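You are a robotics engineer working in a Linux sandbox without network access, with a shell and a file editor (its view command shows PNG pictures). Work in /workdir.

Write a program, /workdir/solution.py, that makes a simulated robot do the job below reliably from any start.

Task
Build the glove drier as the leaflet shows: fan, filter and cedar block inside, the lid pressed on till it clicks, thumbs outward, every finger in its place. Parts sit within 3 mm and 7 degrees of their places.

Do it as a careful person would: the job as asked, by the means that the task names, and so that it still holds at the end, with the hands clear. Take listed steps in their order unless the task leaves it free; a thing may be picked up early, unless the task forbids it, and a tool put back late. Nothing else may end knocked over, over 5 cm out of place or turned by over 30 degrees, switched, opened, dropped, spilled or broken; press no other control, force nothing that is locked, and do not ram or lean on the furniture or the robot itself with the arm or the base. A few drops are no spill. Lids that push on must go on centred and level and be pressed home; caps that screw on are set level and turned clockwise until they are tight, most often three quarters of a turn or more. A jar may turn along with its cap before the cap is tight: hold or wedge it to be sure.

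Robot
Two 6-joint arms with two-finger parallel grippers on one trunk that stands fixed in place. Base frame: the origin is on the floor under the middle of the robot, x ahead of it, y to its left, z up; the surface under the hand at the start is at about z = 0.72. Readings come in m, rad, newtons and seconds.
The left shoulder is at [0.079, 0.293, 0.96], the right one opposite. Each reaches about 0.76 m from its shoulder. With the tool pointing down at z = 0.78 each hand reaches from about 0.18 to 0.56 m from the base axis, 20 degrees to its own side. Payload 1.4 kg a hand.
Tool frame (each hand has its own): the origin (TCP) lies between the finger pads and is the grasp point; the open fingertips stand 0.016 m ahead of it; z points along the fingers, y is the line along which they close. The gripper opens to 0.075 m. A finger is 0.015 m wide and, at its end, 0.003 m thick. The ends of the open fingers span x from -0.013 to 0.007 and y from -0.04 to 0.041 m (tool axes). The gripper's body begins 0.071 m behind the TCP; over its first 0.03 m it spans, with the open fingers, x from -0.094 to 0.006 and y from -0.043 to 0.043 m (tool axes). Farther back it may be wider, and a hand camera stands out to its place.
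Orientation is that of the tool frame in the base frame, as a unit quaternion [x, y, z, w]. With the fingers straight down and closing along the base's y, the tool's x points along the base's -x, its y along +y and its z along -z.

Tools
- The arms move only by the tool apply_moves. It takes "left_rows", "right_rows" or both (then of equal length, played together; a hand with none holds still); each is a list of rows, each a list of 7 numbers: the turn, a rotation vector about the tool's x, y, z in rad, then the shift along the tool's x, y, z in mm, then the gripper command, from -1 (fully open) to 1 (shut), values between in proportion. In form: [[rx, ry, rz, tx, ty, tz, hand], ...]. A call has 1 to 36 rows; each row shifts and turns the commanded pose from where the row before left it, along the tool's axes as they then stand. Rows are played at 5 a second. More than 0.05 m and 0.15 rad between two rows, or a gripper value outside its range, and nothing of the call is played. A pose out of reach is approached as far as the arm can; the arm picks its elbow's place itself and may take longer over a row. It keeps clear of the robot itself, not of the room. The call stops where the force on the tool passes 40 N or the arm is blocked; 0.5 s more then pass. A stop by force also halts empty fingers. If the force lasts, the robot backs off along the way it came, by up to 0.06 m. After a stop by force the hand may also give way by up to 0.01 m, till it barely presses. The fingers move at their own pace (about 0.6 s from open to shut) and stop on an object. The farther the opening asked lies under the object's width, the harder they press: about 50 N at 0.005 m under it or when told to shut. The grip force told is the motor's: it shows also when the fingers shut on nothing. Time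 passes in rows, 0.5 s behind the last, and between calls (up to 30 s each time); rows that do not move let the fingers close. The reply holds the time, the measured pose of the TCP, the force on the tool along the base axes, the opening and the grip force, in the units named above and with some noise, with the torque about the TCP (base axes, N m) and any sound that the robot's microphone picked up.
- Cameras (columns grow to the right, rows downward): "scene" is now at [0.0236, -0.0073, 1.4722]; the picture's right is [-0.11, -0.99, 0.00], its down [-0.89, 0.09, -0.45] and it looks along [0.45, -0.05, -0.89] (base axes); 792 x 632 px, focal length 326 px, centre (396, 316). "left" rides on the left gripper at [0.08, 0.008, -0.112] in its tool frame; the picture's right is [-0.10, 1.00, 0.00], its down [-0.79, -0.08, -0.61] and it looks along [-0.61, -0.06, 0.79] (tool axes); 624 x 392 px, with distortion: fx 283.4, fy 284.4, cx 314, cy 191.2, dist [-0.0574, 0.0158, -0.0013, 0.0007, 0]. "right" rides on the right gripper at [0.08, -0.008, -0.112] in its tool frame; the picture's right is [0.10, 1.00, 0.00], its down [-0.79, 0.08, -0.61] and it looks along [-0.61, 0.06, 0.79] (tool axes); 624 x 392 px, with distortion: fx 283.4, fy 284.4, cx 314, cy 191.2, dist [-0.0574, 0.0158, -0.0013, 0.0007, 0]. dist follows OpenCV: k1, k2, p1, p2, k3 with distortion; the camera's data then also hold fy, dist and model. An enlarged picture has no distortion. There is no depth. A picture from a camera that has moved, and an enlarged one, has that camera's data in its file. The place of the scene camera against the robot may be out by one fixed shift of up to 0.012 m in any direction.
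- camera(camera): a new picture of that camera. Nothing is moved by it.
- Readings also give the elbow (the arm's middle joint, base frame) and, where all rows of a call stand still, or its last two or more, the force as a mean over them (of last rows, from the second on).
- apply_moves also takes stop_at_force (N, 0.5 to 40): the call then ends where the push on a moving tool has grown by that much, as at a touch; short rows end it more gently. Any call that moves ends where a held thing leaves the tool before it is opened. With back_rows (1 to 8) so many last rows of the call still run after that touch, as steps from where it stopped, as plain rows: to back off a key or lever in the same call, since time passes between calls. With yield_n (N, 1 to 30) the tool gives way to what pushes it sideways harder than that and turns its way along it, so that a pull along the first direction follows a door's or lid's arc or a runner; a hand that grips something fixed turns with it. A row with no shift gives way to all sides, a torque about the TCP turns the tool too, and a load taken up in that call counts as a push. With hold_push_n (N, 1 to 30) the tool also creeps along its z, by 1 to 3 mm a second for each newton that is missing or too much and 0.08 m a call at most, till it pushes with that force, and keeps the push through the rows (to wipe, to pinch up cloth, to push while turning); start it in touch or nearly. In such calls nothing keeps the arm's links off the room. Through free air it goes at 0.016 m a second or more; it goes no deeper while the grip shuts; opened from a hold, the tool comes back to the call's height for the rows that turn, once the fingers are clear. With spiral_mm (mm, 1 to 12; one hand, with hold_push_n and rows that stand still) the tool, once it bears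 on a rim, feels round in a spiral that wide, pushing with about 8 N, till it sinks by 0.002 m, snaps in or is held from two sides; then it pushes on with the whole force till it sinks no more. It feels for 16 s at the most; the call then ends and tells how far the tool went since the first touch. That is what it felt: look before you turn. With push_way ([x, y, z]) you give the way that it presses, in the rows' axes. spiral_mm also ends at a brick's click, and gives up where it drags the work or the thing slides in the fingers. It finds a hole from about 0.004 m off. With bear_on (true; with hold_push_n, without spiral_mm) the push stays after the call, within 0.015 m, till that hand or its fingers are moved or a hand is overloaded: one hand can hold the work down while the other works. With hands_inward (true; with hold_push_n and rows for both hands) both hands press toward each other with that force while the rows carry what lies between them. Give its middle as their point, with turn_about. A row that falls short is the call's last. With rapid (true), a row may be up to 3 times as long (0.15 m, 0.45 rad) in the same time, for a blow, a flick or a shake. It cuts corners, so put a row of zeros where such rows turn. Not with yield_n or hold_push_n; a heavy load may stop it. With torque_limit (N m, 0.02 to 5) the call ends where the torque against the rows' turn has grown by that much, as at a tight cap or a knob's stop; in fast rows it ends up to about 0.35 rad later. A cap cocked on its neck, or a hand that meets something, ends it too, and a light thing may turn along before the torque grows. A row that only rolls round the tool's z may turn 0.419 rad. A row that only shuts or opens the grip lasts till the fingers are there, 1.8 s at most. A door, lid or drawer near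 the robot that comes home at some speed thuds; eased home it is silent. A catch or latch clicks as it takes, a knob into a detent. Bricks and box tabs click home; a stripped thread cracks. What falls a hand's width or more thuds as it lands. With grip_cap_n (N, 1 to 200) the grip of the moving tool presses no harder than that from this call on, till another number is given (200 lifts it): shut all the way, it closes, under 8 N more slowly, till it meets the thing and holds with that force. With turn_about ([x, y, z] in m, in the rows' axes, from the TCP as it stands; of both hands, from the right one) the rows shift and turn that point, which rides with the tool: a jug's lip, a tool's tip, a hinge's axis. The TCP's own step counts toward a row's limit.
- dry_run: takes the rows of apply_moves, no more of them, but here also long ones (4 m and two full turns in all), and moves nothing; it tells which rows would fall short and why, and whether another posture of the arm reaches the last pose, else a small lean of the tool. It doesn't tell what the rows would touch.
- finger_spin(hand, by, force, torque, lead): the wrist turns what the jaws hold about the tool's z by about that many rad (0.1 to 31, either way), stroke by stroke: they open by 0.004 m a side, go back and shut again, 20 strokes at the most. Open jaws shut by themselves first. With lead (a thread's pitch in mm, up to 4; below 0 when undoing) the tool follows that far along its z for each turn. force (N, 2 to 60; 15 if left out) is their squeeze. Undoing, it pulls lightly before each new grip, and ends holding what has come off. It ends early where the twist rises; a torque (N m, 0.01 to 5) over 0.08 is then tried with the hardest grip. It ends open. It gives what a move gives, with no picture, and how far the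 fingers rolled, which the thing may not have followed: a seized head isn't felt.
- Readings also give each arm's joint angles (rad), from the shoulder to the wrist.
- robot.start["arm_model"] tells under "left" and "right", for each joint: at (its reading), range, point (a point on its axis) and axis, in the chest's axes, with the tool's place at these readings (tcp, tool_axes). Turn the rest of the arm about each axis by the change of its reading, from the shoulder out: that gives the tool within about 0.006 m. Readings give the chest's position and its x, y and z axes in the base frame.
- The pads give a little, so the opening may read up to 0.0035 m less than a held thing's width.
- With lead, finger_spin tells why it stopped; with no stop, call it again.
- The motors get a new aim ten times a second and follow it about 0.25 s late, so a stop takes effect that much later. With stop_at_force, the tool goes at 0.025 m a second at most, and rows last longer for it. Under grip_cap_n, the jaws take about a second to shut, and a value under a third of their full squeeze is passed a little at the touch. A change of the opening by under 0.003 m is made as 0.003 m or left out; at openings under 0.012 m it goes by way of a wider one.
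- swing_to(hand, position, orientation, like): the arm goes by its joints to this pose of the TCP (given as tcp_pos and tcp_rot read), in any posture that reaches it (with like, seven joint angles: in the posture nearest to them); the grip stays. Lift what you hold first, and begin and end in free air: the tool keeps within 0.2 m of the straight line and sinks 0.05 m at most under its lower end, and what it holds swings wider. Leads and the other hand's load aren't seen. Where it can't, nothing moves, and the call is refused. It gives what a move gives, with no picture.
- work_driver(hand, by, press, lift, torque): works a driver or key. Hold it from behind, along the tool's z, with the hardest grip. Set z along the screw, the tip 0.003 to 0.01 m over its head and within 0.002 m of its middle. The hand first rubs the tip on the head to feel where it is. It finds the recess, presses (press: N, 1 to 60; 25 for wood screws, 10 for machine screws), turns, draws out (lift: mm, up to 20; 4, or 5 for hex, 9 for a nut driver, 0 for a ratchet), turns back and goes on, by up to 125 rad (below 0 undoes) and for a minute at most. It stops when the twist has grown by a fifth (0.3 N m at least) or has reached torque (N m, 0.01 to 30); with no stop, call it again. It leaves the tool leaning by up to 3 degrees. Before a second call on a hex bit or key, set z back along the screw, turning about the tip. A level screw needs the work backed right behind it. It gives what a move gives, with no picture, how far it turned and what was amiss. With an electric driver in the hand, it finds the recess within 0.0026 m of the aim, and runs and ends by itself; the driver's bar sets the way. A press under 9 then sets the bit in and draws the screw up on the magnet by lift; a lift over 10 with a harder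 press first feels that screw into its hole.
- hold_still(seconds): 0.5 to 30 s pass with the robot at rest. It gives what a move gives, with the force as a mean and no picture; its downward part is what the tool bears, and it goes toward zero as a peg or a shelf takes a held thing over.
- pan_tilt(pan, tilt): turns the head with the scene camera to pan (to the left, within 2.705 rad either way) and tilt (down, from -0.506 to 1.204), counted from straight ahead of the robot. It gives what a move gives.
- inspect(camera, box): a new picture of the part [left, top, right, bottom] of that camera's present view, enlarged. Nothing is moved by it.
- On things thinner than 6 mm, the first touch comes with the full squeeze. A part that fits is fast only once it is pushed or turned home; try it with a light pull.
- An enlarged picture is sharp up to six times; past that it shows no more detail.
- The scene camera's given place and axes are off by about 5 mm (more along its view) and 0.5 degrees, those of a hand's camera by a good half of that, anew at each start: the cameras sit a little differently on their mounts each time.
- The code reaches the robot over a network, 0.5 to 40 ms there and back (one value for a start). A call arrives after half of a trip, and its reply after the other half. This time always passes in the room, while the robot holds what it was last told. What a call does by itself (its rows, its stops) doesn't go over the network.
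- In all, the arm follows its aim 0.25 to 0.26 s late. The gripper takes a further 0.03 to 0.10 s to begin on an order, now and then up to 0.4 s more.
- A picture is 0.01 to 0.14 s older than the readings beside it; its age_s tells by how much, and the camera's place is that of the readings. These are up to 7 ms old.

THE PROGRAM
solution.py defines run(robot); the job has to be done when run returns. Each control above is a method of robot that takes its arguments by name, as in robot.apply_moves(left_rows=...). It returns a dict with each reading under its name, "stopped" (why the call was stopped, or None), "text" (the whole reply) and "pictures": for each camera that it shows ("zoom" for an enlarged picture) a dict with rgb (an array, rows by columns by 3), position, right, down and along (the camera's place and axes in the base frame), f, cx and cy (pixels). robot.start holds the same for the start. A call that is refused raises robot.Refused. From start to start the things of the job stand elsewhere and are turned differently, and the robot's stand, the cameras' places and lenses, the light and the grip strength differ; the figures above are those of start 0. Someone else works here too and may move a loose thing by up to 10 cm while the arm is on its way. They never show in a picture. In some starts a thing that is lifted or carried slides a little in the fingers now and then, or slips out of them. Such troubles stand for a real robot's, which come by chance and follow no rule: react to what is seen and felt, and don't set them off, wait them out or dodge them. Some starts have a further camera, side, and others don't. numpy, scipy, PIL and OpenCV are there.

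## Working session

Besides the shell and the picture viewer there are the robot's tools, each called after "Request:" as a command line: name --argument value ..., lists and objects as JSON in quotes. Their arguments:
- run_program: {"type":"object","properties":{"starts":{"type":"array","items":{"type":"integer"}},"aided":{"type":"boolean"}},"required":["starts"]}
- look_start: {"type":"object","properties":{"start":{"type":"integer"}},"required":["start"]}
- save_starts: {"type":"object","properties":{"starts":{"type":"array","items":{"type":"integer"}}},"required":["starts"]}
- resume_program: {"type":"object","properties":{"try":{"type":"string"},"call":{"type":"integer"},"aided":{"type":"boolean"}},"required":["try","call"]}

Start 0 reads:
clock: 0.0
left_tcp_pos: [0.3499, 0.1825, 0.9505]
left_tcp_rot: [0.003, 1.0, -0.003, 0.001]
left_wrist_force: [-0.9, -0.2, 0.0]
left_moment: [0.0, -0.04, 0.01]
left_width: 0.075
left_finger_force: 0.1
left_joint angles: [0.337, 0.316, 0.0, 1.576, 1.248, 1.566, 0.33]
left_elbow: [0.156, 0.266, 1.2111]
right_tcp_pos: [0.2621, -0.4592, 0.9857]
right_tcp_rot: [0.006, 1.0, -0.001, -0.004]
right_wrist_force: [0.6, -0.3, -0.3]
right_moment: [0.0, -0.01, 0.01]
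right_width: 0.075
right_finger_force: 0.1
right_joint angles: [-0.574, 0.084, 0.0, 1.716, 1.346, 1.574, -0.562]
right_elbow: [0.096, -0.323, 1.2231]
chest position: [-0.0, -0.0001, 0.96]
chest axes: [[1.0, 0.0004, 0.0], [-0.0004, 1.0, 0.0], [0.0, 0.0, 1.0]]
head pan, tilt: [-0.106, 1.101]
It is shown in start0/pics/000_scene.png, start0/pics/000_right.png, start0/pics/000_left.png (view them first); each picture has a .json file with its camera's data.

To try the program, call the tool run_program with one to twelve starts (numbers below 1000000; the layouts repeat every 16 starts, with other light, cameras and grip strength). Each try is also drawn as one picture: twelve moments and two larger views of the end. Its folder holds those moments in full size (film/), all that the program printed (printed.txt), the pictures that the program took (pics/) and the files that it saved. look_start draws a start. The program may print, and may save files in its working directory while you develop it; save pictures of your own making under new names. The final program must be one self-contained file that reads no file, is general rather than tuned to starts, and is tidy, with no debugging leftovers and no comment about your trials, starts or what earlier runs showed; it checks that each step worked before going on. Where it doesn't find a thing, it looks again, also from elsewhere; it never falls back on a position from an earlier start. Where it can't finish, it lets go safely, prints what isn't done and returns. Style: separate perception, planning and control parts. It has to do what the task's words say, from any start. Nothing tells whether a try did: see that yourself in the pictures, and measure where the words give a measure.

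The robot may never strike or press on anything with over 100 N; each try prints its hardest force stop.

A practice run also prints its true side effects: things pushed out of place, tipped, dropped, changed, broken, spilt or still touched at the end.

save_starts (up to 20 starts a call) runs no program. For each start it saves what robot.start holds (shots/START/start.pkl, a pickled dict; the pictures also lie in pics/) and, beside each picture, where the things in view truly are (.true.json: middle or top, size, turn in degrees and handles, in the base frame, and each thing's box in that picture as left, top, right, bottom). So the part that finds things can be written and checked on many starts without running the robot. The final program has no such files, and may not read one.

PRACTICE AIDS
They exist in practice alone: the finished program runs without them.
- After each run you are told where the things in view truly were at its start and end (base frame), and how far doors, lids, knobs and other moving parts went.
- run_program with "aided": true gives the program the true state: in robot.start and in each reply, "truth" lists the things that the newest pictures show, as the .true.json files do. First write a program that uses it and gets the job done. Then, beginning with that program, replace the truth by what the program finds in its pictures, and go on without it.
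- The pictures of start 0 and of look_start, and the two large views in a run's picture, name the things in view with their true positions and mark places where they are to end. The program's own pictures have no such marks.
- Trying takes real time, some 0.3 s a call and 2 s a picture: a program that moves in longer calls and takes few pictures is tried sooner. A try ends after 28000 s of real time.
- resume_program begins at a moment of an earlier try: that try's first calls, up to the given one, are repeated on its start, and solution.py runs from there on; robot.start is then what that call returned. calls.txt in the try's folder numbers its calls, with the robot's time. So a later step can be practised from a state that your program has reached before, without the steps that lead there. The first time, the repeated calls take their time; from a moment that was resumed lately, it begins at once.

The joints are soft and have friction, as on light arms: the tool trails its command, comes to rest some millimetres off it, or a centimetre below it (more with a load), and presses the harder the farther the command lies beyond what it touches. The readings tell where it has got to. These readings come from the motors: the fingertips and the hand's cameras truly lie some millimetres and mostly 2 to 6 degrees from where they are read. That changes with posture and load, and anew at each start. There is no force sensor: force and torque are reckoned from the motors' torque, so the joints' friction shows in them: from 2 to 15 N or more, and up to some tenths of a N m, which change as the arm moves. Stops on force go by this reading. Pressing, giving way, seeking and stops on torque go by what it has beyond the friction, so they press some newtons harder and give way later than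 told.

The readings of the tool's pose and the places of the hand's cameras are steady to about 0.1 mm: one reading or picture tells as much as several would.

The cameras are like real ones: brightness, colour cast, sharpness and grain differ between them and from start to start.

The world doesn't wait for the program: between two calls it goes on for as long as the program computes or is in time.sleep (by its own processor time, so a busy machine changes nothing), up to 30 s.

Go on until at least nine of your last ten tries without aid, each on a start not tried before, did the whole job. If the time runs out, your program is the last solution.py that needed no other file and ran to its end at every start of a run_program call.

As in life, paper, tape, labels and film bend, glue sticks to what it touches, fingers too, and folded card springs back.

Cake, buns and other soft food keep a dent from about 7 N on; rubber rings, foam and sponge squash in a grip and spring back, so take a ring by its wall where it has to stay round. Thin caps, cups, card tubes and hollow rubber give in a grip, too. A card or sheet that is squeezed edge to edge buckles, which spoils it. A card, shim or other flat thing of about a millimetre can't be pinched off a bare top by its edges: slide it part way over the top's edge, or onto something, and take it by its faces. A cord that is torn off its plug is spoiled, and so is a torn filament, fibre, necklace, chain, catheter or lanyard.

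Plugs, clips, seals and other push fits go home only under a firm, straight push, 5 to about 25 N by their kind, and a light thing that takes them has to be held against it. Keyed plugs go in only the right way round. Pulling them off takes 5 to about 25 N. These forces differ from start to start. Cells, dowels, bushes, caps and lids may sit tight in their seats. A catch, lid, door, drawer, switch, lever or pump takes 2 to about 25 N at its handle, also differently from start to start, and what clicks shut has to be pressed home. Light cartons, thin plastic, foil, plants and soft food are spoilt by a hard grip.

```bash
cd /workdir; ls -laR . | head -50; cat start0/pics/*.json; nproc; free -g; python3 -V
```

```text
.:
total 16
drwxr-xr-x  4 agent agent 4096 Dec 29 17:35 .
drwxr-xr-x 22 root  root  4096 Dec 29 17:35 ..
drwxr-xr-x  2 agent agent 4096 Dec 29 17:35 pics
drwxr-xr-x  3 agent agent 4096 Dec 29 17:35 start0

./pics:
total 8
drwxr-xr-x 2 agent agent 4096 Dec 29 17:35 .
drwxr-xr-x 4 agent agent 4096 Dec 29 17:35 ..

./start0:
total 12
drwxr-xr-x 3 agent agent 4096 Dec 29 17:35 .
drwxr-xr-x 4 agent agent 4096 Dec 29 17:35 ..
drwxr-xr-x 2 agent agent 4096 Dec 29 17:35 pics

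./start0/pics:
total 1456
drwxr-xr-x 2 agent agent   4096 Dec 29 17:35 .
drwxr-xr-x 3 agent agent   4096 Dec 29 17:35 ..
-rw-r--r-- 1 agent agent    277 Jan  1  1970 000_left.json
-rw-r--r-- 1 agent agent 374115 Jan  1  1970 000_left.png
-rw-r--r-- 1 agent agent    279 Jan  1  1970 000_right.json
-rw-r--r-- 1 agent agent 299103 Jan  1  1970 000_right.png
-rw-r--r-- 1 agent agent    200 Jan  1  1970 000_scene.json
-rw-r--r-- 1 agent agent 787428 Jan  1  1970 000_scene.png
{"position": [0.2694, 0.1911, 1.0615], "right": [0.105, 0.9945, -0.0063], "down": [0.7851, -0.0791, 0.6143], "along": [0.6105, -0.0694, -0.789], "f": 283.4, "cx": 314.0, "cy": 191.2, "fy": 284.4, "dist": [-0.0574, 0.0158, -0.0013, 0.0007, 0], "model": "radial", "age_s": 0.048}{"position": [0.1824, -0.4658, 1.0973], "right": [-0.0846, 0.9965, -0.0004], "down": [0.7915, 0.0675, 0.6073], "along": [0.6052, 0.0511, -0.7944], "f": 283.4, "cx": 314.0, "cy": 191.2, "fy": 284.4, "dist": [-0.0574, 0.0158, -0.0013, 0.0007, 0], "model": "radial", "age_s": 0.056}{"position": [0.0236, -0.0073, 1.4722], "right": [-0.1052, -0.9944, 0.0], "down": [-0.8869, 0.0938, -0.4523], "along": [0.4497, -0.0476, -0.8919], "f": 326.4, "cx": 396.0, "cy": 316.0, "age_s": 0.049}2
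               total        used        free      shared  buff/cache   available
Mem:               3           0           3           0           0           3
Swap:              0           0           0
Python 3.13.15
```

View /workdir/start0/pics/000_scene.png

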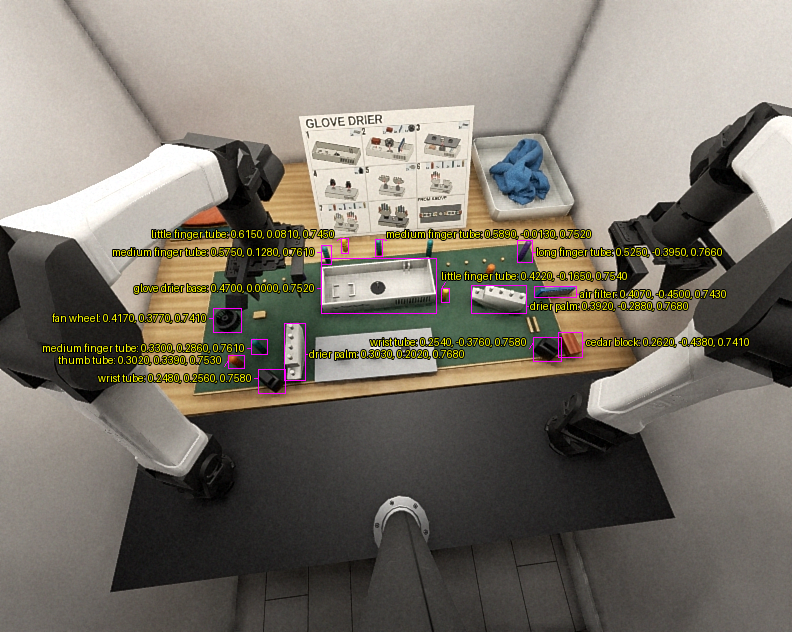

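View /workdir/start0/pics/000_right.png

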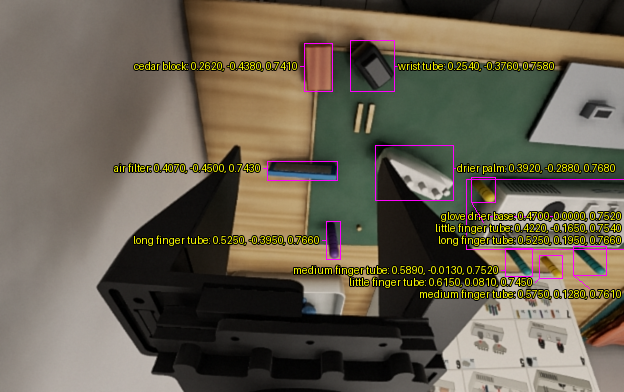

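View /workdir/start0/pics/000_left.png

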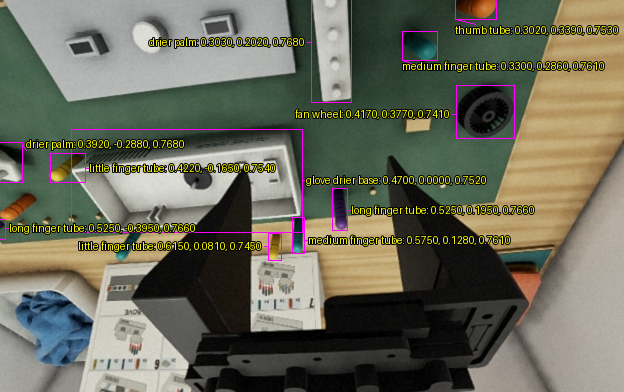

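Request:
save_starts --starts '[0,1,2,3,4,5,6,7,8,9,10,11,12,13,14,15]'

```text
shots/0: start.pkl, pics/000_scene.true.json, pics/000_right.true.json, pics/000_left.true.json
shots/1: start.pkl, pics/000_scene.true.json, pics/000_right.true.json, pics/000_left.true.json
shots/2: start.pkl, pics/000_scene.true.json, pics/000_right.true.json, pics/000_left.true.json
shots/3: start.pkl, pics/000_scene.true.json, pics/000_right.true.json, pics/000_left.true.json
shots/4: start.pkl, pics/000_scene.true.json, pics/000_right.true.json, pics/000_left.true.json
shots/5: start.pkl, pics/000_scene.true.json, pics/000_right.true.json, pics/000_left.true.json
shots/6: start.pkl, pics/000_scene.true.json, pics/000_right.true.json, pics/000_left.true.json
shots/7: start.pkl, pics/000_scene.true.json, pics/000_right.true.json, pics/000_left.true.json
shots/8: start.pkl, pics/000_scene.true.json, pics/000_right.true.json, pics/000_left.true.json
shots/9: start.pkl, pics/000_scene.true.json, pics/000_right.true.json, pics/000_left.true.json
shots/10: start.pkl, pics/000_scene.true.json, pics/000_right.true.json, pics/000_left.true.json
shots/11: start.pkl, pics/000_scene.true.json, pics/000_right.true.json, pics/000_left.true.json
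shots/12: start.pkl, pics/000_scene.true.json, pics/000_right.true.json, pics/000_left.true.json
shots/13: start.pkl, pics/000_scene.true.json, pics/000_right.true.json, pics/000_left.true.json
shots/14: start.pkl, pics/000_scene.true.json, pics/000_right.true.json, pics/000_left.true.json
shots/15: start.pkl, pics/000_scene.true.json, pics/000_right.true.json, pics/000_left.true.json
```

```bash
cd /workdir; ls -R shots | head -40; python3 -c "
import pickle,pprint
d=pickle.load(open('shots/0/start.pkl','rb'))
for k,v in d.items():
    if k=='pictures':
        for c,p in v.items(): print(c,{a:(b if a!='rgb' else b.shape) for a,b in p.items()})
    else: print(k,v)
"; pip list 2>/dev/null
```

```text
shots:
0
1
10
11
12
13
14
15
2
3
4
5
6
7
8
9

shots/0:
pics
start.pkl

shots/0/pics:
000_left.json
000_left.png
000_left.true.json
000_right.json
000_right.png
000_right.true.json
000_scene.json
000_scene.png
000_scene.true.json

shots/1:
pics
start.pkl

shots/1/pics:
000_left.json
000_left.png
stopped None
text clock: 0.0
left_tcp_pos: [0.3499, 0.1825, 0.9505]
left_tcp_rot: [0.003, 1.0, -0.003, 0.001]
left_wrist_force: [-0.9, -0.2, 0.0]
left_moment: [0.0, -0.04, 0.01]
left_width: 0.075
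left_finger_force: 0.1
left_joint angles: [0.337, 0.316, 0.0, 1.576, 1.248, 1.566, 0.33]
left_elbow: [0.156, 0.266, 1.2111]
right_tcp_pos: [0.2621, -0.4592, 0.9857]
right_tcp_rot: [0.006, 1.0, -0.001, -0.004]
right_wrist_force: [0.6, -0.3, -0.3]
right_moment: [0.0, -0.01, 0.01]
right_width: 0.075
right_finger_force: 0.1
right_joint angles: [-0.574, 0.084, 0.0, 1.716, 1.346, 1.574, -0.562]
right_elbow: [0.096, -0.323, 1.2231]
chest position: [-0.0, -0.0001, 0.96]
chest axes: [[1.0, 0.0004, 0.0], [-0.0004, 1.0, 0.0], [0.0, 0.0, 1.0]]
head pan, tilt: [-0.106, 1.101]
clock 0.0
left_tcp_pos [0.3499, 0.1825, 0.9505]
left_tcp_rot [0.003, 1.0, -0.003, 0.001]
left_wrist_force [-0.9, -0.2, 0.0]
left_moment [0.0, -0.04, 0.01]
left_width 0.075
left_finger_force 0.1
left_joint angles [0.337, 0.316, 0.0, 1.576, 1.248, 1.566, 0.33]
left_elbow [0.156, 0.266, 1.2111]
right_tcp_pos [0.2621, -0.4592, 0.9857]
right_tcp_rot [0.006, 1.0, -0.001, -0.004]
right_wrist_force [0.6, -0.3, -0.3]
right_moment [0.0, -0.01, 0.01]
right_width 0.075
right_finger_force 0.1
right_joint angles [-0.574, 0.084, 0.0, 1.716, 1.346, 1.574, -0.562]
right_elbow [0.096, -0.323, 1.2231]
chest position [-0.0, -0.0001, 0.96]
chest axes [[1.0, 0.0004, 0.0], [-0.0004, 1.0, 0.0], [0.0, 0.0, 1.0]]
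head pan, tilt [-0.106, 1.101]
scene {'position': array([ 0.0236, -0.0073,  1.4722]), 'right': array([-0.1052, -0.9944,  0.    ]), 'down': array([-0.8869,  0.0938, -0.4523]), 'along': array([ 0.4497, -0.0476, -0.8919]), 'f': 326.4, 'cx': 396.0, 'cy': 316.0, 'age_s': 0.049, 'rgb': (632, 792, 3)}
right {'position': array([ 0.1824, -0.4658,  1.0973]), 'right': array([-8.460e-02,  9.965e-01, -4.000e-04]), 'down': array([0.7915, 0.0675, 0.6073]), 'along': array([ 0.6052,  0.0511, -0.7944]), 'f': 283.4, 'cx': 314.0, 'cy': 191.2, 'fy': 284.4, 'dist': array([-0.0574,  0.0158, -0.0013,  0.0007,  0.    ]), 'model': 'radial', 'age_s': 0.056, 'rgb': (392, 624, 3)}
left {'position': array([0.2694, 0.1911, 1.0615]), 'right': array([ 0.105 ,  0.9945, -0.0063]), 'down': array([ 0.7851, -0.0791,  0.6143]), 'along': array([ 0.6105, -0.0694, -0.789 ]), 'f': 283.4, 'cx': 314.0, 'cy': 191.2, 'fy': 284.4, 'dist': array([-0.0574,  0.0158, -0.0013,  0.0007,  0.    ]), 'model': 'radial', 'age_s': 0.048, 'rgb': (392, 624, 3)}
arm_model {'left': {'at': [0.33737, 0.31573, 0.0, 1.57533, 1.24756, 1.56539, 0.32987], 'range': [[-2.58309, 3.01942], [-1.53589, 2.05949], [0.0, 0.0], [0.03491, 3.05433], [-1.53589, 1.53589], [0.03491, 3.10669], [-2.05949, 2.05949]], 'point': [[0.06, 0.3, -0.0409], [0.0789, 0.2934, 0.0], [0.0789, 0.2934, 0.0], [0.1562, 0.2662, 0.2509], [0.3935, 0.183, 0.2308], [0.431, 0.1699, 0.1569], [0.3937, 0.1827, 0.1215]], 'axis': [[0.0, 0.0, -1.0], [0.331, 0.9436, 0.0], [0.0, 0.0, 0.0], [0.331, 0.9436, 0.0], [0.331, 0.9436, 0.0], [0.9436, -0.331, 0.003], [-0.001, 0.0061, 1.0]], 'slides': [False, False, False, False, False, False, False], 'tcp': [0.3499, 0.1823, -0.0096], 'tool_axes': [[-1.0, 0.0075, -0.0011], [0.0075, 1.0, -0.0061], [0.001, -0.0061, -1.0]]}, 'right': {'at': [-0.57386,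 0.08447, 0.0, 1.71618, 1.34617, 1.57516, -0.56112], 'range': [[-2.58309, 3.01942], [-1.53589, 2.05949], [0.0, 0.0], [0.03491, 3.05433], [-1.53589, 1.53589], [0.03491, 3.10669], [-2.05949, 2.05949]], 'point': [[0.06, -0.3, -0.0409], [0.0768, -0.3108, 0.0], [0.0768, -0.3108, 0.0], [0.0955, -0.3229, 0.2631], [0.3073, -0.4599, 0.2656], [0.3402, -0.4811, 0.1914], [0.3068, -0.4597, 0.1563]], 'axis': [[0.0, 0.0, 1.0], [0.5429, 0.8398, 0.0], [0.0, 0.0, 0.0], [0.5429, 0.8398, 0.0], [0.5429, 0.8398, 0.0], [-0.8398, 0.5429, 0.0052], [-0.0067, -0.0008, -1.0]], 'slides': [False, False, False, False, False, False, False], 'tcp': [0.2619, -0.4593, 0.0256], 'tool_axes': [[-0.9999, 0.0127, 0.0067], [0.0127, 0.9999, -0.0009], [-0.0067, -0.0008, -1.0]]}}
```

```bash
cd /workdir; cat shots/0/pics/000_scene.true.json; echo; cat shots/0/pics/000_left.true.json; echo; python3 -m pip list 2>/dev/null; python3 -c "
import cv2,scipy,numpy;print(cv2.__version__,scipy.__version__,numpy.__version__)"; which gcc g++ cc; python3 -c "import torch"; python3 -c "import sklearn"; python3 -c "import matplotlib"
```

```text
{"time_s": 0.0, "things": [{"name": "glove drier base", "centre": [0.47, 0.0, 0.752], "size": [0.28, 0.11, 0.046], "yaw": -90.0, "tilt": 0, "foot_top_z": [0.729, 0.775], "box": [321, 258, 436, 313]}, {"name": "fan wheel", "centre": [0.417, 0.377, 0.741], "size": [0.056, 0.056, 0.024], "yaw": 118.0, "tilt": 0, "foot_top_z": [0.729, 0.753], "box": [213, 308, 241, 332]}, {"name": "air filter", "centre": [0.407, -0.45, 0.743], "size": [0.008, 0.101, 0.03], "yaw": -176.0, "tilt": 9, "foot_top_z": [0.72, 0.765], "box": [534, 286, 576, 297]}, {"name": "cedar block", "centre": [0.262, -0.438, 0.741], "size": [0.05, 0.03, 0.024], "yaw": -174.0, "tilt": 0, "foot_top_z": [0.729, 0.753], "box": [558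, 332, 582, 357]}, {"name": "wrist tube", "centre": [0.248, 0.256, 0.758], "size": [0.044, 0.03, 0.058], "yaw": 47.0, "tilt": 0, "foot_top_z": [0.729, 0.787], "box": [258, 369, 285, 393]}, {"name": "drier palm", "centre": [0.303, 0.202, 0.768], "size": [0.123, 0.028, 0.078], "yaw": 180.0, "tilt": 0, "foot_top_z": [0.729, 0.807], "box": [284, 323, 305, 380]}, {"name": "little finger tube", "centre": [0.615, 0.081, 0.745], "size": [0.015, 0.015, 0.05], "yaw": -97.0, "tilt": 0, "foot_top_z": [0.72, 0.77], "box": [341, 238, 348, 253]}, {"name": "medium finger tube", "centre": [0.33, 0.286, 0.761], "size": [0.016, 0.016, 0.064], "yaw": 118.0, "tilt": 0, "foot_top_z": [0.729, 0.793], "box": [251, 339, 267, 354]}, {"name": "long finger tube", "centre": [0.525, 0.195, 0.766], "size": [0.016, 0.016, 0.075], "yaw": -90.0, "tilt": 0, "foot_top_z": [0.729, 0.804]}, {"name": "medium finger tube", "centre": [0.589, -0.013, 0.752], "size": [0.016, 0.016, 0.064], "yaw": 60.0, "tilt": 0, "foot_top_z": [0.72, 0.784], "box": [375, 239, 382, 256]}, {"name": "thumb tube", "centre": [0.302, 0.339, 0.753], "size": [0.018, 0.018, 0.048], "yaw": 152.0, "tilt": 0, "foot_top_z": [0.729, 0.777], "box": [228, 355, 244, 368]}, {"name": "wrist tube", "centre": [0.254, -0.376, 0.758], "size": [0.044, 0.03, 0.058], "yaw": 45.0, "tilt": 0, "foot_top_z": [0.729, 0.787], "box": [533, 337, 561, 361]}, {"name": "drier palm", "centre": [0.392, -0.288, 0.768], "size": [0.123, 0.028, 0.078], "yaw": 68.0, "tilt": 0, "foot_top_z": [0.729, 0.807], "box": [471, 285, 526, 313]}, {"name": "little finger tube", "centre": [0.422, -0.165, 0.754], "size": [0.015, 0.015, 0.05], "yaw": 26.0, "tilt": 0, "foot_top_z": [0.729, 0.779], "box": [441, 288, 449, 302]}, {"name": "medium finger tube", "centre": [0.575, 0.128, 0.761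], "size": [0.016, 0.016, 0.064], "yaw": -97.0, "tilt": 0, "foot_top_z": [0.729, 0.793], "box": [321, 245, 331, 264]}, {"name": "long finger tube", "centre": [0.525, -0.395, 0.766], "size": [0.016, 0.016, 0.075], "yaw": -90.0, "tilt": 0, "foot_top_z": [0.729, 0.804], "box": [517, 240, 532, 262]}]}
{"time_s": 0.0, "things": [{"name": "glove drier base", "centre": [0.47, 0.0, 0.752], "size": [0.28, 0.11, 0.046], "yaw": -90.0, "tilt": 0, "foot_top_z": [0.729, 0.775], "box": [71, 129, 302, 232]}, {"name": "fan wheel", "centre": [0.417, 0.377, 0.741], "size": [0.056, 0.056, 0.024], "yaw": 118.0, "tilt": 0, "foot_top_z": [0.729, 0.753], "box": [456, 85, 514, 138]}, {"name": "air filter", "centre": [0.407, -0.45, 0.743], "size": [0.008, 0.101, 0.03], "yaw": -176.0, "tilt": 9, "foot_top_z": [0.72, 0.765]}, {"name": "cedar block", "centre": [0.262, -0.438, 0.741], "size": [0.05, 0.03, 0.024], "yaw": -174.0, "tilt": 0, "foot_top_z": [0.729, 0.753]}, {"name": "wrist tube", "centre": [0.248, 0.256, 0.758], "size": [0.044, 0.03, 0.058], "yaw": 47.0, "tilt": 0, "foot_top_z": [0.729, 0.787]}, {"name": "drier palm", "centre": [0.303, 0.202, 0.768], "size": [0.123, 0.028, 0.078], "yaw": 180.0, "tilt": 0, "foot_top_z": [0.729, 0.807], "box": [311, -19, 351, 102]}, {"name": "little finger tube", "centre": [0.615, 0.081, 0.745], "size": [0.015, 0.015, 0.05], "yaw": -97.0, "tilt": 0, "foot_top_z": [0.72, 0.77], "box": [268, 233, 281, 260]}, {"name": "medium finger tube", "centre": [0.33, 0.286, 0.761], "size": [0.016, 0.016, 0.064], "yaw": 118.0, "tilt": 0, "foot_top_z": [0.729, 0.793], "box": [402, 31, 437, 60]}, {"name": "long finger tube", "centre": [0.525, 0.195, 0.766], "size": [0.016, 0.016, 0.075], "yaw": -90.0, "tilt": 0, "foot_top_z": [0.729, 0.804], "box": [332, 188, 347, 230]}, {"name":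 "medium finger tube", "centre": [0.589, -0.013, 0.752], "size": [0.016, 0.016, 0.064], "yaw": 60.0, "tilt": 0, "foot_top_z": [0.72, 0.784]}, {"name": "thumb tube", "centre": [0.302, 0.339, 0.753], "size": [0.018, 0.018, 0.048], "yaw": 152.0, "tilt": 0, "foot_top_z": [0.729, 0.777], "box": [455, -8, 496, 19]}, {"name": "wrist tube", "centre": [0.254, -0.376, 0.758], "size": [0.044, 0.03, 0.058], "yaw": 45.0, "tilt": 0, "foot_top_z": [0.729, 0.787]}, {"name": "drier palm", "centre": [0.392, -0.288, 0.768], "size": [0.123, 0.028, 0.078], "yaw": 68.0, "tilt": 0, "foot_top_z": [0.729, 0.807], "box": [-13, 142, 22, 182]}, {"name": "little finger tube", "centre": [0.422, -0.165, 0.754], "size": [0.015, 0.015, 0.05], "yaw": 26.0, "tilt": 0, "foot_top_z": [0.729, 0.779], "box": [50, 153, 85, 182]}, {"name": "medium finger tube", "centre": [0.575, 0.128, 0.761], "size": [0.016, 0.016, 0.064], "yaw": -97.0, "tilt": 0, "foot_top_z": [0.729, 0.793], "box": [292, 217, 304, 253]}, {"name": "long finger tube", "centre": [0.525, -0.395, 0.766], "size": [0.016, 0.016, 0.075], "yaw": -90.0, "tilt": 0, "foot_top_z": [0.729, 0.804], "box": [-13, 219, 5, 239]}]}
4.12.0 1.16.1 2.3.5which: no gcc in (/usr/local/sbin:/usr/local/bin:/usr/sbin:/usr/bin:/sbin:/bin)
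which: no g++ in (/usr/local/sbin:/usr/local/bin:/usr/sbin:/usr/bin:/sbin:/bin)
which: no cc in (/usr/local/sbin:/usr/local/bin:/usr/sbin:/usr/bin:/sbin:/bin)
Traceback (most recent call last):
  File "<string>", line 1, in <module>
    import torch
ModuleNotFoundError: No module named 'torch'
Traceback (most recent call last):
  File "<string>", line 1, in <module>
    import sklearn
ModuleNotFoundError: No module named 'sklearn'
Traceback (most recent call last):
  File "<string>", line 1, in <module>
    import matplotlib
ModuleNotFoundError: No module named 'matplotlib'
```

```bash
cd /workdir; python3 -c "
import pickle,cv2,numpy as np
ims=[]
for s in range(16):
    d=pickle.load(open(f'shots/{s}/start.pkl','rb'))
    print(s,list(d['pictures']),d['left_tcp_pos'],d['right_tcp_pos'],d['head pan, tilt'],d['chest position'],d['pictures']['scene']['position'],d['pictures']['scene']['f'])
    im=d['pictures']['scene']['rgb'][80:440,130:670,::-1]
    ims.append(cv2.resize(im,None,fx=1.5,fy=1.5,interpolation=cv2.INTER_CUBIC))
for k in range(4):
    a=ims[4*k:4*k+4]
    cv2.imwrite(f'/tmp/m{k}.png',np.vstack([np.hstack(a[:2]),np.hstack(a[2:])]))
"
```

```text
0 ['scene', 'right', 'left'] [0.3499, 0.1825, 0.9505] [0.2621, -0.4592, 0.9857] [-0.106, 1.101] [-0.0, -0.0001, 0.96] [ 0.0236 -0.0073  1.4722] 326.4
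1 ['scene', 'right', 'left'] [0.2969, 0.4038, 0.9471] [0.3078, -0.2484, 1.0077] [-0.133, 1.127] [-0.0, -0.0002, 0.96] [ 0.0212 -0.009   1.4703] 390.0
2 ['scene', 'right', 'left'] [0.2526, 0.0975, 1.008] [0.3578, -0.1619, 0.9503] [-0.208, 1.161] [0.0, -0.0001, 0.9599] [ 0.0177 -0.0134  1.4682] 367.3
3 ['scene', 'right', 'left'] [0.2819, 0.4342, 0.9712] [0.2817, -0.1786, 1.0057] [-0.021, 1.004] [0.0001, -0.0, 0.96] [ 0.0318 -0.0016  1.4793] 387.4
4 ['scene', 'right', 'left'] [0.3232, 0.089, 0.9503] [0.3323, -0.2127, 0.9898] [-0.112, 1.115] [-0.0, 0.0001, 0.96] [ 0.0224 -0.0077  1.4713] 351.3
5 ['scene', 'right', 'left'] [0.2498, 0.4734, 0.9746] [0.3097, -0.1217, 0.9888] [0.134, 1.173] [-0.0, -0.0, 0.9599] [0.0174 0.0086 1.4674] 312.6
6 ['scene', 'right', 'left'] [0.2647, 0.4597, 0.9774] [0.2598, -0.4651, 0.9785] [-0.009, 1.059] [-0.0, -0.0002, 0.9602] [ 2.7500e-02 -7.0000e-04  1.4752e+00] 379.7
7 ['scene', 'right', 'left'] [0.3045, 0.1349, 0.9833] [0.2515, -0.4741, 0.9483] [-0.033, 1.107] [-0.0, 0.0001, 0.96] [ 0.0235 -0.0023  1.4718] 400.1
8 ['scene', 'right', 'left'] [0.2672, 0.4535, 0.9479] [0.2546, -0.4723, 0.9698] [0.007, 1.201] [-0.0, 0.0, 0.96] [1.5500e-02 4.0000e-04 1.4657e+00] 337.6
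9 ['scene', 'right', 'left'] [0.2816, 0.4344, 0.9954] [0.2954, -0.1538, 0.9812] [0.005, 1.126] [0.0002, -0.0002, 0.96] [2.2100e-02 3.0000e-04 1.4705e+00] 361.3
10 ['scene', 'right', 'left'] [0.263, 0.4587, 0.9474] [0.3464, -0.1859, 0.9502] [-0.045, 1.133] [0.0001, -0.0001, 0.9599] [ 0.0214 -0.003   1.4701] 366.6
11 ['scene', 'right', 'left'] [0.3006, 0.143, 0.9788] [0.3122, -0.114, 0.9505] [-0.077, 1.073] [0.0001, -0.0001, 0.96] [ 0.0262 -0.0056  1.4742] 297.0
12 ['scene', 'right', 'left'] [0.2751, 0.447, 0.9463] [0.3606, -0.1573, 0.9503] [0.038, 0.977] [0.0001, 0.0, 0.9598] [0.0337 0.003  1.4815] 363.2
13 ['scene', 'right', 'left'] [0.3397, 0.5037, 0.9518] [0.2504, -0.4737, 1.007] [-0.171, 1.126] [-0.0, 0.0001, 0.96] [ 0.021  -0.0116  1.4705] 372.8
14 ['scene', 'right', 'left'] [0.3146, 0.1145, 0.9501] [0.2989, -0.1461, 0.9781] [-0.063, 1.059] [0.0, 0.0, 0.9601] [ 0.0273 -0.0047  1.4751] 306.3
15 ['scene', 'right', 'left'] [0.2678, 0.4526, 0.986] [0.355, -0.1709, 0.95] [0.017, 1.201] [-0.0001, 0.0002, 0.96] [1.5600e-02 1.0000e-03 1.4657e+00] 310.3
```

View /tmp/m0.png

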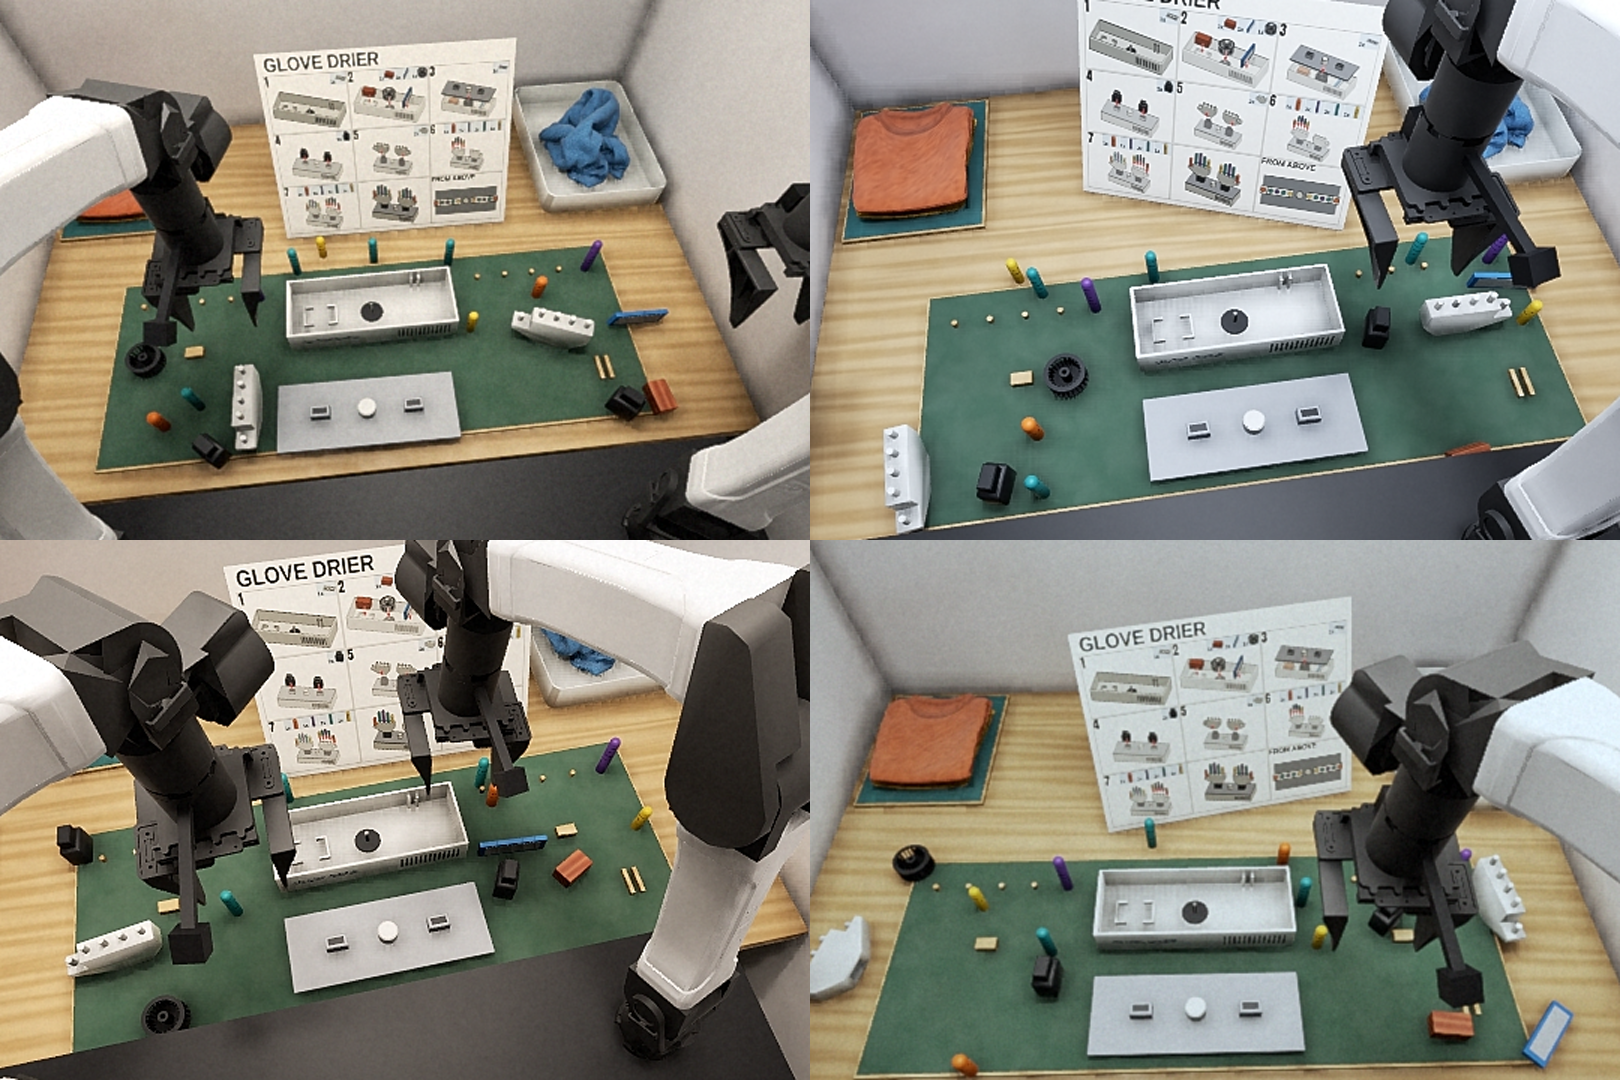

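```bash
cd /workdir; cat > solution.py <<'E'
import pickle, numpy as np
def run(robot):
    for t in robot.start["truth"]["things"] if isinstance(robot.start["truth"],dict) else robot.start["truth"]:
        print(t)
    for b in ([295,100,480,245],[300,125,390,200],[385,115,475,190],[305,170,395,240],[385,170,475,240],[310,235,442,340],[310,300,442,400],[200,290,332,395],[460,260,592,365],[420,225,552,330]):
        r=robot.inspect(camera="scene",box=b)
    print(r.keys()); print(r['text'])
    print({a:(b if a!='rgb' else b.shape) for a,b in r['pictures']['zoom'].items()})
    r=robot.inspect(camera="left",box=[0,0,312,196])
    print({a:(b if a!='rgb' else b.shape) for a,b in r['pictures']['zoom'].items()})
    r=robot.inspect(camera="left",box=[60,110,310,250])
    r=robot.inspect(camera="left",box=[290,0,530,150])
    r=robot.inspect(camera="right",box=[250,30,490,210])
    print(dir(robot))
E
```

```text
(no output)
```

Request:
run_program --starts '[0]' --aided true

```text
start 0: the program ran to its end; ended at 1 s after 14 calls; force stops 0; side effects: none; picture: runs/002_start0/film.png
truly, at the start (base frame, m): glove drier base middle [0.47, 0.0, 0.752], turned -90.0 degrees; fan wheel middle [0.417, 0.377, 0.741], turned 118.0 degrees; air filter middle [0.407, -0.45, 0.743], turned -176.0 degrees; cedar block middle [0.262, -0.438, 0.741], turned -174.0 degrees; wrist tube middle [0.248, 0.256, 0.758], turned 47.0 degrees; drier palm middle [0.303, 0.202, 0.768], turned 180.0 degrees; little finger tube middle [0.615, 0.081, 0.745], turned -97.0 degrees; medium finger tube middle [0.33, 0.286, 0.761], turned 118.0 degrees; long finger tube middle [0.525, 0.195, 0.766], turned -90.0 degrees; medium finger tube middle [0.589, -0.013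, 0.752], turned 60.0 degrees; thumb tube middle [0.302, 0.339, 0.753], turned 152.0 degrees; wrist tube middle [0.254, -0.376, 0.758], turned 45.0 degrees; drier palm middle [0.392, -0.288, 0.768], turned 68.0 degrees; little finger tube middle [0.422, -0.165, 0.754], turned 26.0 degrees; medium finger tube middle [0.575, 0.128, 0.761], turned -97.0 degrees; long finger tube middle [0.525, -0.395, 0.766], turned -90.0 degrees
truly, at the end (base frame, m): glove drier base middle [0.47, 0.0, 0.752], turned -90.0 degrees; fan wheel middle [0.417, 0.377, 0.741], turned 118.0 degrees; air filter middle [0.407, -0.45, 0.743], turned -176.0 degrees; cedar block middle [0.262, -0.438, 0.741], turned -174.0 degrees; wrist tube middle [0.248, 0.256, 0.758], turned 47.0 degrees; drier palm middle [0.303, 0.202, 0.768], turned 180.0 degrees; little finger tube middle [0.615, 0.081, 0.745], turned -97.0 degrees; medium finger tube middle [0.33, 0.286, 0.761], turned 118.0 degrees; long finger tube middle [0.525, 0.195, 0.766], turned -90.0 degrees; medium finger tube middle [0.589, -0.013, 0.752], turned 60.0 degrees; thumb tube middle [0.302, 0.339, 0.753], turned 152.0 degrees; wrist tube middle [0.254, -0.376, 0.758], turned 45.0 degrees; drier palm middle [0.392, -0.288, 0.768], turned 68.0 degrees; little finger tube middle [0.422, -0.165, 0.754], turned 26.0 degrees; medium finger tube middle [0.575, 0.128, 0.761], turned -97.0 degrees; long finger tube middle [0.525, -0.395, 0.766], turned -90.0 degrees
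0.05], 'yaw': -97.0, 'tilt': 0, 'foot_top_z': [0.72, 0.77]}
{'name': 'medium finger tube', 'centre': [0.33, 0.286, 0.761], 'size': [0.016, 0.016, 0.064], 'yaw': 118.0, 'tilt': 0, 'foot_top_z': [0.729, 0.793]}
{'name': 'long finger tube', 'centre': [0.525, 0.195, 0.766], 'size': [0.016, 0.016, 0.075], 'yaw': -90.0, 'tilt': 0, 'foot_top_z': [0.729, 0.804]}
{'name': 'medium finger tube', 'centre': [0.589, -0.013, 0.752], 'size': [0.016, 0.016, 0.064], 'yaw': 60.0, 'tilt': 0, 'foot_top_z': [0.72, 0.784]}
{'name': 'thumb tube', 'centre': [0.302, 0.339, 0.753], 'size': [0.018, 0.018, 0.048], 'yaw': 152.0, 'tilt': 0, 'foot_top_z': [0.729, 0.777]}
{'name': 'wrist tube', 'centre': [0.254, -0.376, 0.758], 'size': [0.044, 0.03, 0.058], 'yaw': 45.0, 'tilt': 0, 'foot_top_z': [0.729, 0.787]}
{'name': 'drier palm', 'centre': [0.392, -0.288, 0.768], 'size': [0.123, 0.028, 0.078], 'yaw': 68.0, 'tilt': 0, 'foot_top_z': [0.729, 0.807]}
{'name': 'little finger tube', 'centre': [0.422, -0.165, 0.754], 'size': [0.015, 0.015, 0.05], 'yaw': 26.0, 'tilt': 0, 'foot_top_z': [0.729, 0.779]}
{'name': 'medium finger tube', 'centre': [0.575, 0.128, 0.761], 'size': [0.016, 0.016, 0.064], 'yaw': -97.0, 'tilt': 0, 'foot_top_z': [0.729, 0.793]}
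{'name': 'long finger tube', 'centre': [0.525, -0.395, 0.766], 'size': [0.016, 0.016, 0.075], 'yaw': -90.0, 'tilt': 0, 'foot_top_z': [0.729, 0.804]}
dict_keys(['stopped', 'text', '6.00 times; it has an f, cx and cy of its own', 'truth', 'pictures'])
6.00 times; it has an f, cx and cy of its own
{'position': array([ 0.0236, -0.0074,  1.4722]), 'right': array([-0.1056, -0.9944,  0.    ]), 'down': array([-0.8869,  0.0942, -0.4523]), 'along': array([ 0.4497, -0.0478, -0.8919]), 'f': 1958.5, 'cx': -144.0, 'cy': 547.0, 'age_s': 0.035, 'rgb': (632, 792, 3)}
{'position': array([0.2695, 0.1911, 1.0615]), 'right': array([ 0.1049,  0.9945, -0.0064]), 'down': array([ 0.785 , -0.0789,  0.6144]), 'along': array([ 0.6106, -0.0695, -0.7889]), 'f': 534.9, 'cx': 626.8, 'cy': 377.8, 'age_s': 0.051, 'rgb': (388, 624, 3)}
['Refused', '__class__', '__delattr__', '__dict__', '__dir__', '__doc__', '__eq__', '__firstlineno__', '__format__', '__ge__', '__getattr__', '__getattribute__', '__getstate__', '__gt__', '__hash__', '__init__', '__init_subclass__', '__le__', '__lt__', '__module__', '__ne__', '__new__', '__reduce__', '__reduce_ex__', '__repr__', '__setattr__', '__sizeof__', '__static_attributes__', '__str__', '__subclasshook__', '__weakref__', '_answer', '_n', 'start']
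```

```bash
cd /workdir; ls runs/002_start0 runs/002_start0/*; cat runs/002_start0/printed.txt | head -30; cat runs/002_start0/calls.txt
```

```text
runs/002_start0/calls.txt
runs/002_start0/film.png
runs/002_start0/printed.txt
runs/002_start0/solution.py

runs/002_start0:
calls.txt
film
film.png
pics
printed.txt
solution.py

runs/002_start0/film:
00_0s.png
01_0s.png
02_0s.png
03_0s.png
04_0s.png
05_0s.png
06_1s.png
07_1s.png
08_1s.png
09_1s.png
10_1s.png
11_1s.png

runs/002_start0/pics:
000_left.json
000_left.png
000_right.json
000_right.png
000_scene.json
000_scene.png
001_zoom.json
001_zoom.png
002_zoom.json
002_zoom.png
003_zoom.json
003_zoom.png
004_zoom.json
004_zoom.png
005_zoom.json
005_zoom.png
006_zoom.json
006_zoom.png
007_zoom.json
007_zoom.png
008_zoom.json
008_zoom.png
009_zoom.json
009_zoom.png
010_zoom.json
010_zoom.png
011_zoom.json
011_zoom.png
012_zoom.json
012_zoom.png
013_zoom.json
013_zoom.png
014_zoom.json
014_zoom.png
{'name': 'glove drier base', 'centre': [0.47, 0.0, 0.752], 'size': [0.28, 0.11, 0.046], 'yaw': -90.0, 'tilt': 0, 'foot_top_z': [0.729, 0.775]}
{'name': 'fan wheel', 'centre': [0.417, 0.377, 0.741], 'size': [0.056, 0.056, 0.024], 'yaw': 118.0, 'tilt': 0, 'foot_top_z': [0.729, 0.753]}
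{'name': 'air filter', 'centre': [0.407, -0.45, 0.743], 'size': [0.008, 0.101, 0.03], 'yaw': -176.0, 'tilt': 9, 'foot_top_z': [0.72, 0.765]}
{'name': 'cedar block', 'centre': [0.262, -0.438, 0.741], 'size': [0.05, 0.03, 0.024], 'yaw': -174.0, 'tilt': 0, 'foot_top_z': [0.729, 0.753]}
{'name': 'wrist tube', 'centre': [0.248, 0.256, 0.758], 'size': [0.044, 0.03, 0.058], 'yaw': 47.0, 'tilt': 0, 'foot_top_z': [0.729, 0.787]}
{'name': 'drier palm', 'centre': [0.303, 0.202, 0.768], 'size': [0.123, 0.028, 0.078], 'yaw': 180.0, 'tilt': 0, 'foot_top_z': [0.729, 0.807]}
{'name': 'little finger tube', 'centre': [0.615, 0.081, 0.745], 'size': [0.015, 0.015, 0.05], 'yaw': -97.0, 'tilt': 0, 'foot_top_z': [0.72, 0.77]}
{'name': 'medium finger tube', 'centre': [0.33, 0.286, 0.761], 'size': [0.016, 0.016, 0.064], 'yaw': 118.0, 'tilt': 0, 'foot_top_z': [0.729, 0.793]}
{'name': 'long finger tube', 'centre': [0.525, 0.195, 0.766], 'size': [0.016, 0.016, 0.075], 'yaw': -90.0, 'tilt': 0, 'foot_top_z': [0.729, 0.804]}
{'name': 'medium finger tube', 'centre': [0.589, -0.013, 0.752], 'size': [0.016, 0.016, 0.064], 'yaw': 60.0, 'tilt': 0, 'foot_top_z': [0.72, 0.784]}
{'name': 'thumb tube', 'centre': [0.302, 0.339, 0.753], 'size': [0.018, 0.018, 0.048], 'yaw': 152.0, 'tilt': 0, 'foot_top_z': [0.729, 0.777]}
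{'name': 'wrist tube', 'centre': [0.254, -0.376, 0.758], 'size': [0.044, 0.03, 0.058], 'yaw': 45.0, 'tilt': 0, 'foot_top_z': [0.729, 0.787]}
{'name': 'drier palm', 'centre': [0.392, -0.288, 0.768], 'size': [0.123, 0.028, 0.078], 'yaw': 68.0, 'tilt': 0, 'foot_top_z': [0.729, 0.807]}
{'name': 'little finger tube', 'centre': [0.422, -0.165, 0.754], 'size': [0.015, 0.015, 0.05], 'yaw': 26.0, 'tilt': 0, 'foot_top_z': [0.729, 0.779]}
{'name': 'medium finger tube', 'centre': [0.575, 0.128, 0.761], 'size': [0.016, 0.016, 0.064], 'yaw': -97.0, 'tilt': 0, 'foot_top_z': [0.729, 0.793]}
{'name': 'long finger tube', 'centre': [0.525, -0.395, 0.766], 'size': [0.016, 0.016, 0.075], 'yaw': -90.0, 'tilt': 0, 'foot_top_z': [0.729, 0.804]}
dict_keys(['stopped', 'text', '6.00 times; it has an f, cx and cy of its own', 'truth', 'pictures'])
6.00 times; it has an f, cx and cy of its own
{'position': array([ 0.0236, -0.0074,  1.4722]), 'right': array([-0.1056, -0.9944,  0.    ]), 'down': array([-0.8869,  0.0942, -0.4523]), 'along': array([ 0.4497, -0.0478, -0.8919]), 'f': 1958.5, 'cx': -144.0, 'cy': 547.0, 'age_s': 0.035, 'rgb': (632, 792, 3)}
{'position': array([0.2695, 0.1911, 1.0615]), 'right': array([ 0.1049,  0.9945, -0.0064]), 'down': array([ 0.785 , -0.0789,  0.6144]), 'along': array([ 0.6106, -0.0695, -0.7889]), 'f': 534.9, 'cx': 626.8, 'cy': 377.8, 'age_s': 0.051, 'rgb': (388, 624, 3)}
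['Refused', '__class__', '__delattr__', '__dict__', '__dir__', '__doc__', '__eq__', '__firstlineno__', '__format__', '__ge__', '__getattr__', '__getattribute__', '__getstate__', '__gt__', '__hash__', '__init__', '__init_subclass__', '__le__', '__lt__', '__module__', '__ne__', '__new__', '__reduce__', '__reduce_ex__', '__repr__', '__setattr__', '__sizeof__', '__static_attributes__', '__str__', '__subclasshook__', '__weakref__', '_answer', '_n', 'start']
1 0.1 s inspect
2 0.1 s inspect
3 0.2 s inspect
4 0.2 s inspect
5 0.3 s inspect
6 0.3 s inspect
7 0.4 s inspect
8 0.4 s inspect
9 0.5 s inspect
10 0.6 s inspect
11 0.6 s inspect
12 0.7 s inspect
13 0.7 s inspect
14 0.7 s inspect
```

View /workdir/runs/002_start0/film.png

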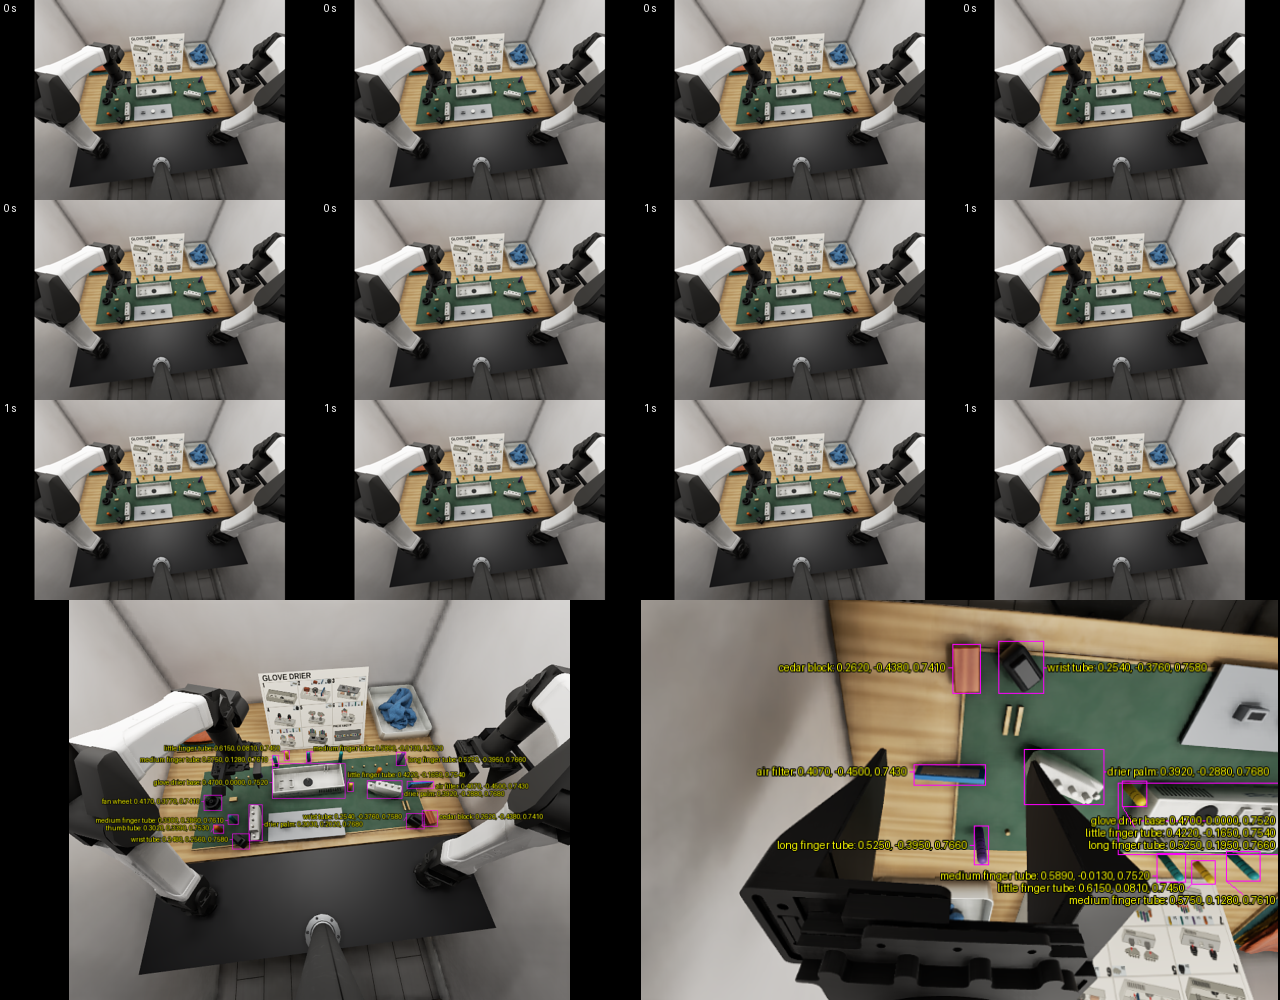

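```bash
cd /workdir/runs/002_start0/pics; python3 -c "
import cv2,numpy as np
r=lambda i:cv2.imread(f'{i:03d}_zoom.png')
cv2.imwrite('/tmp/a.png',np.vstack([np.hstack([r(2),r(3)]),np.hstack([r(4),r(5)])]))
cv2.imwrite('/tmp/b.png',np.vstack([np.hstack([r(6),r(7)]),np.hstack([r(8),r(9)])]))
"
```

```text
(no output)
```

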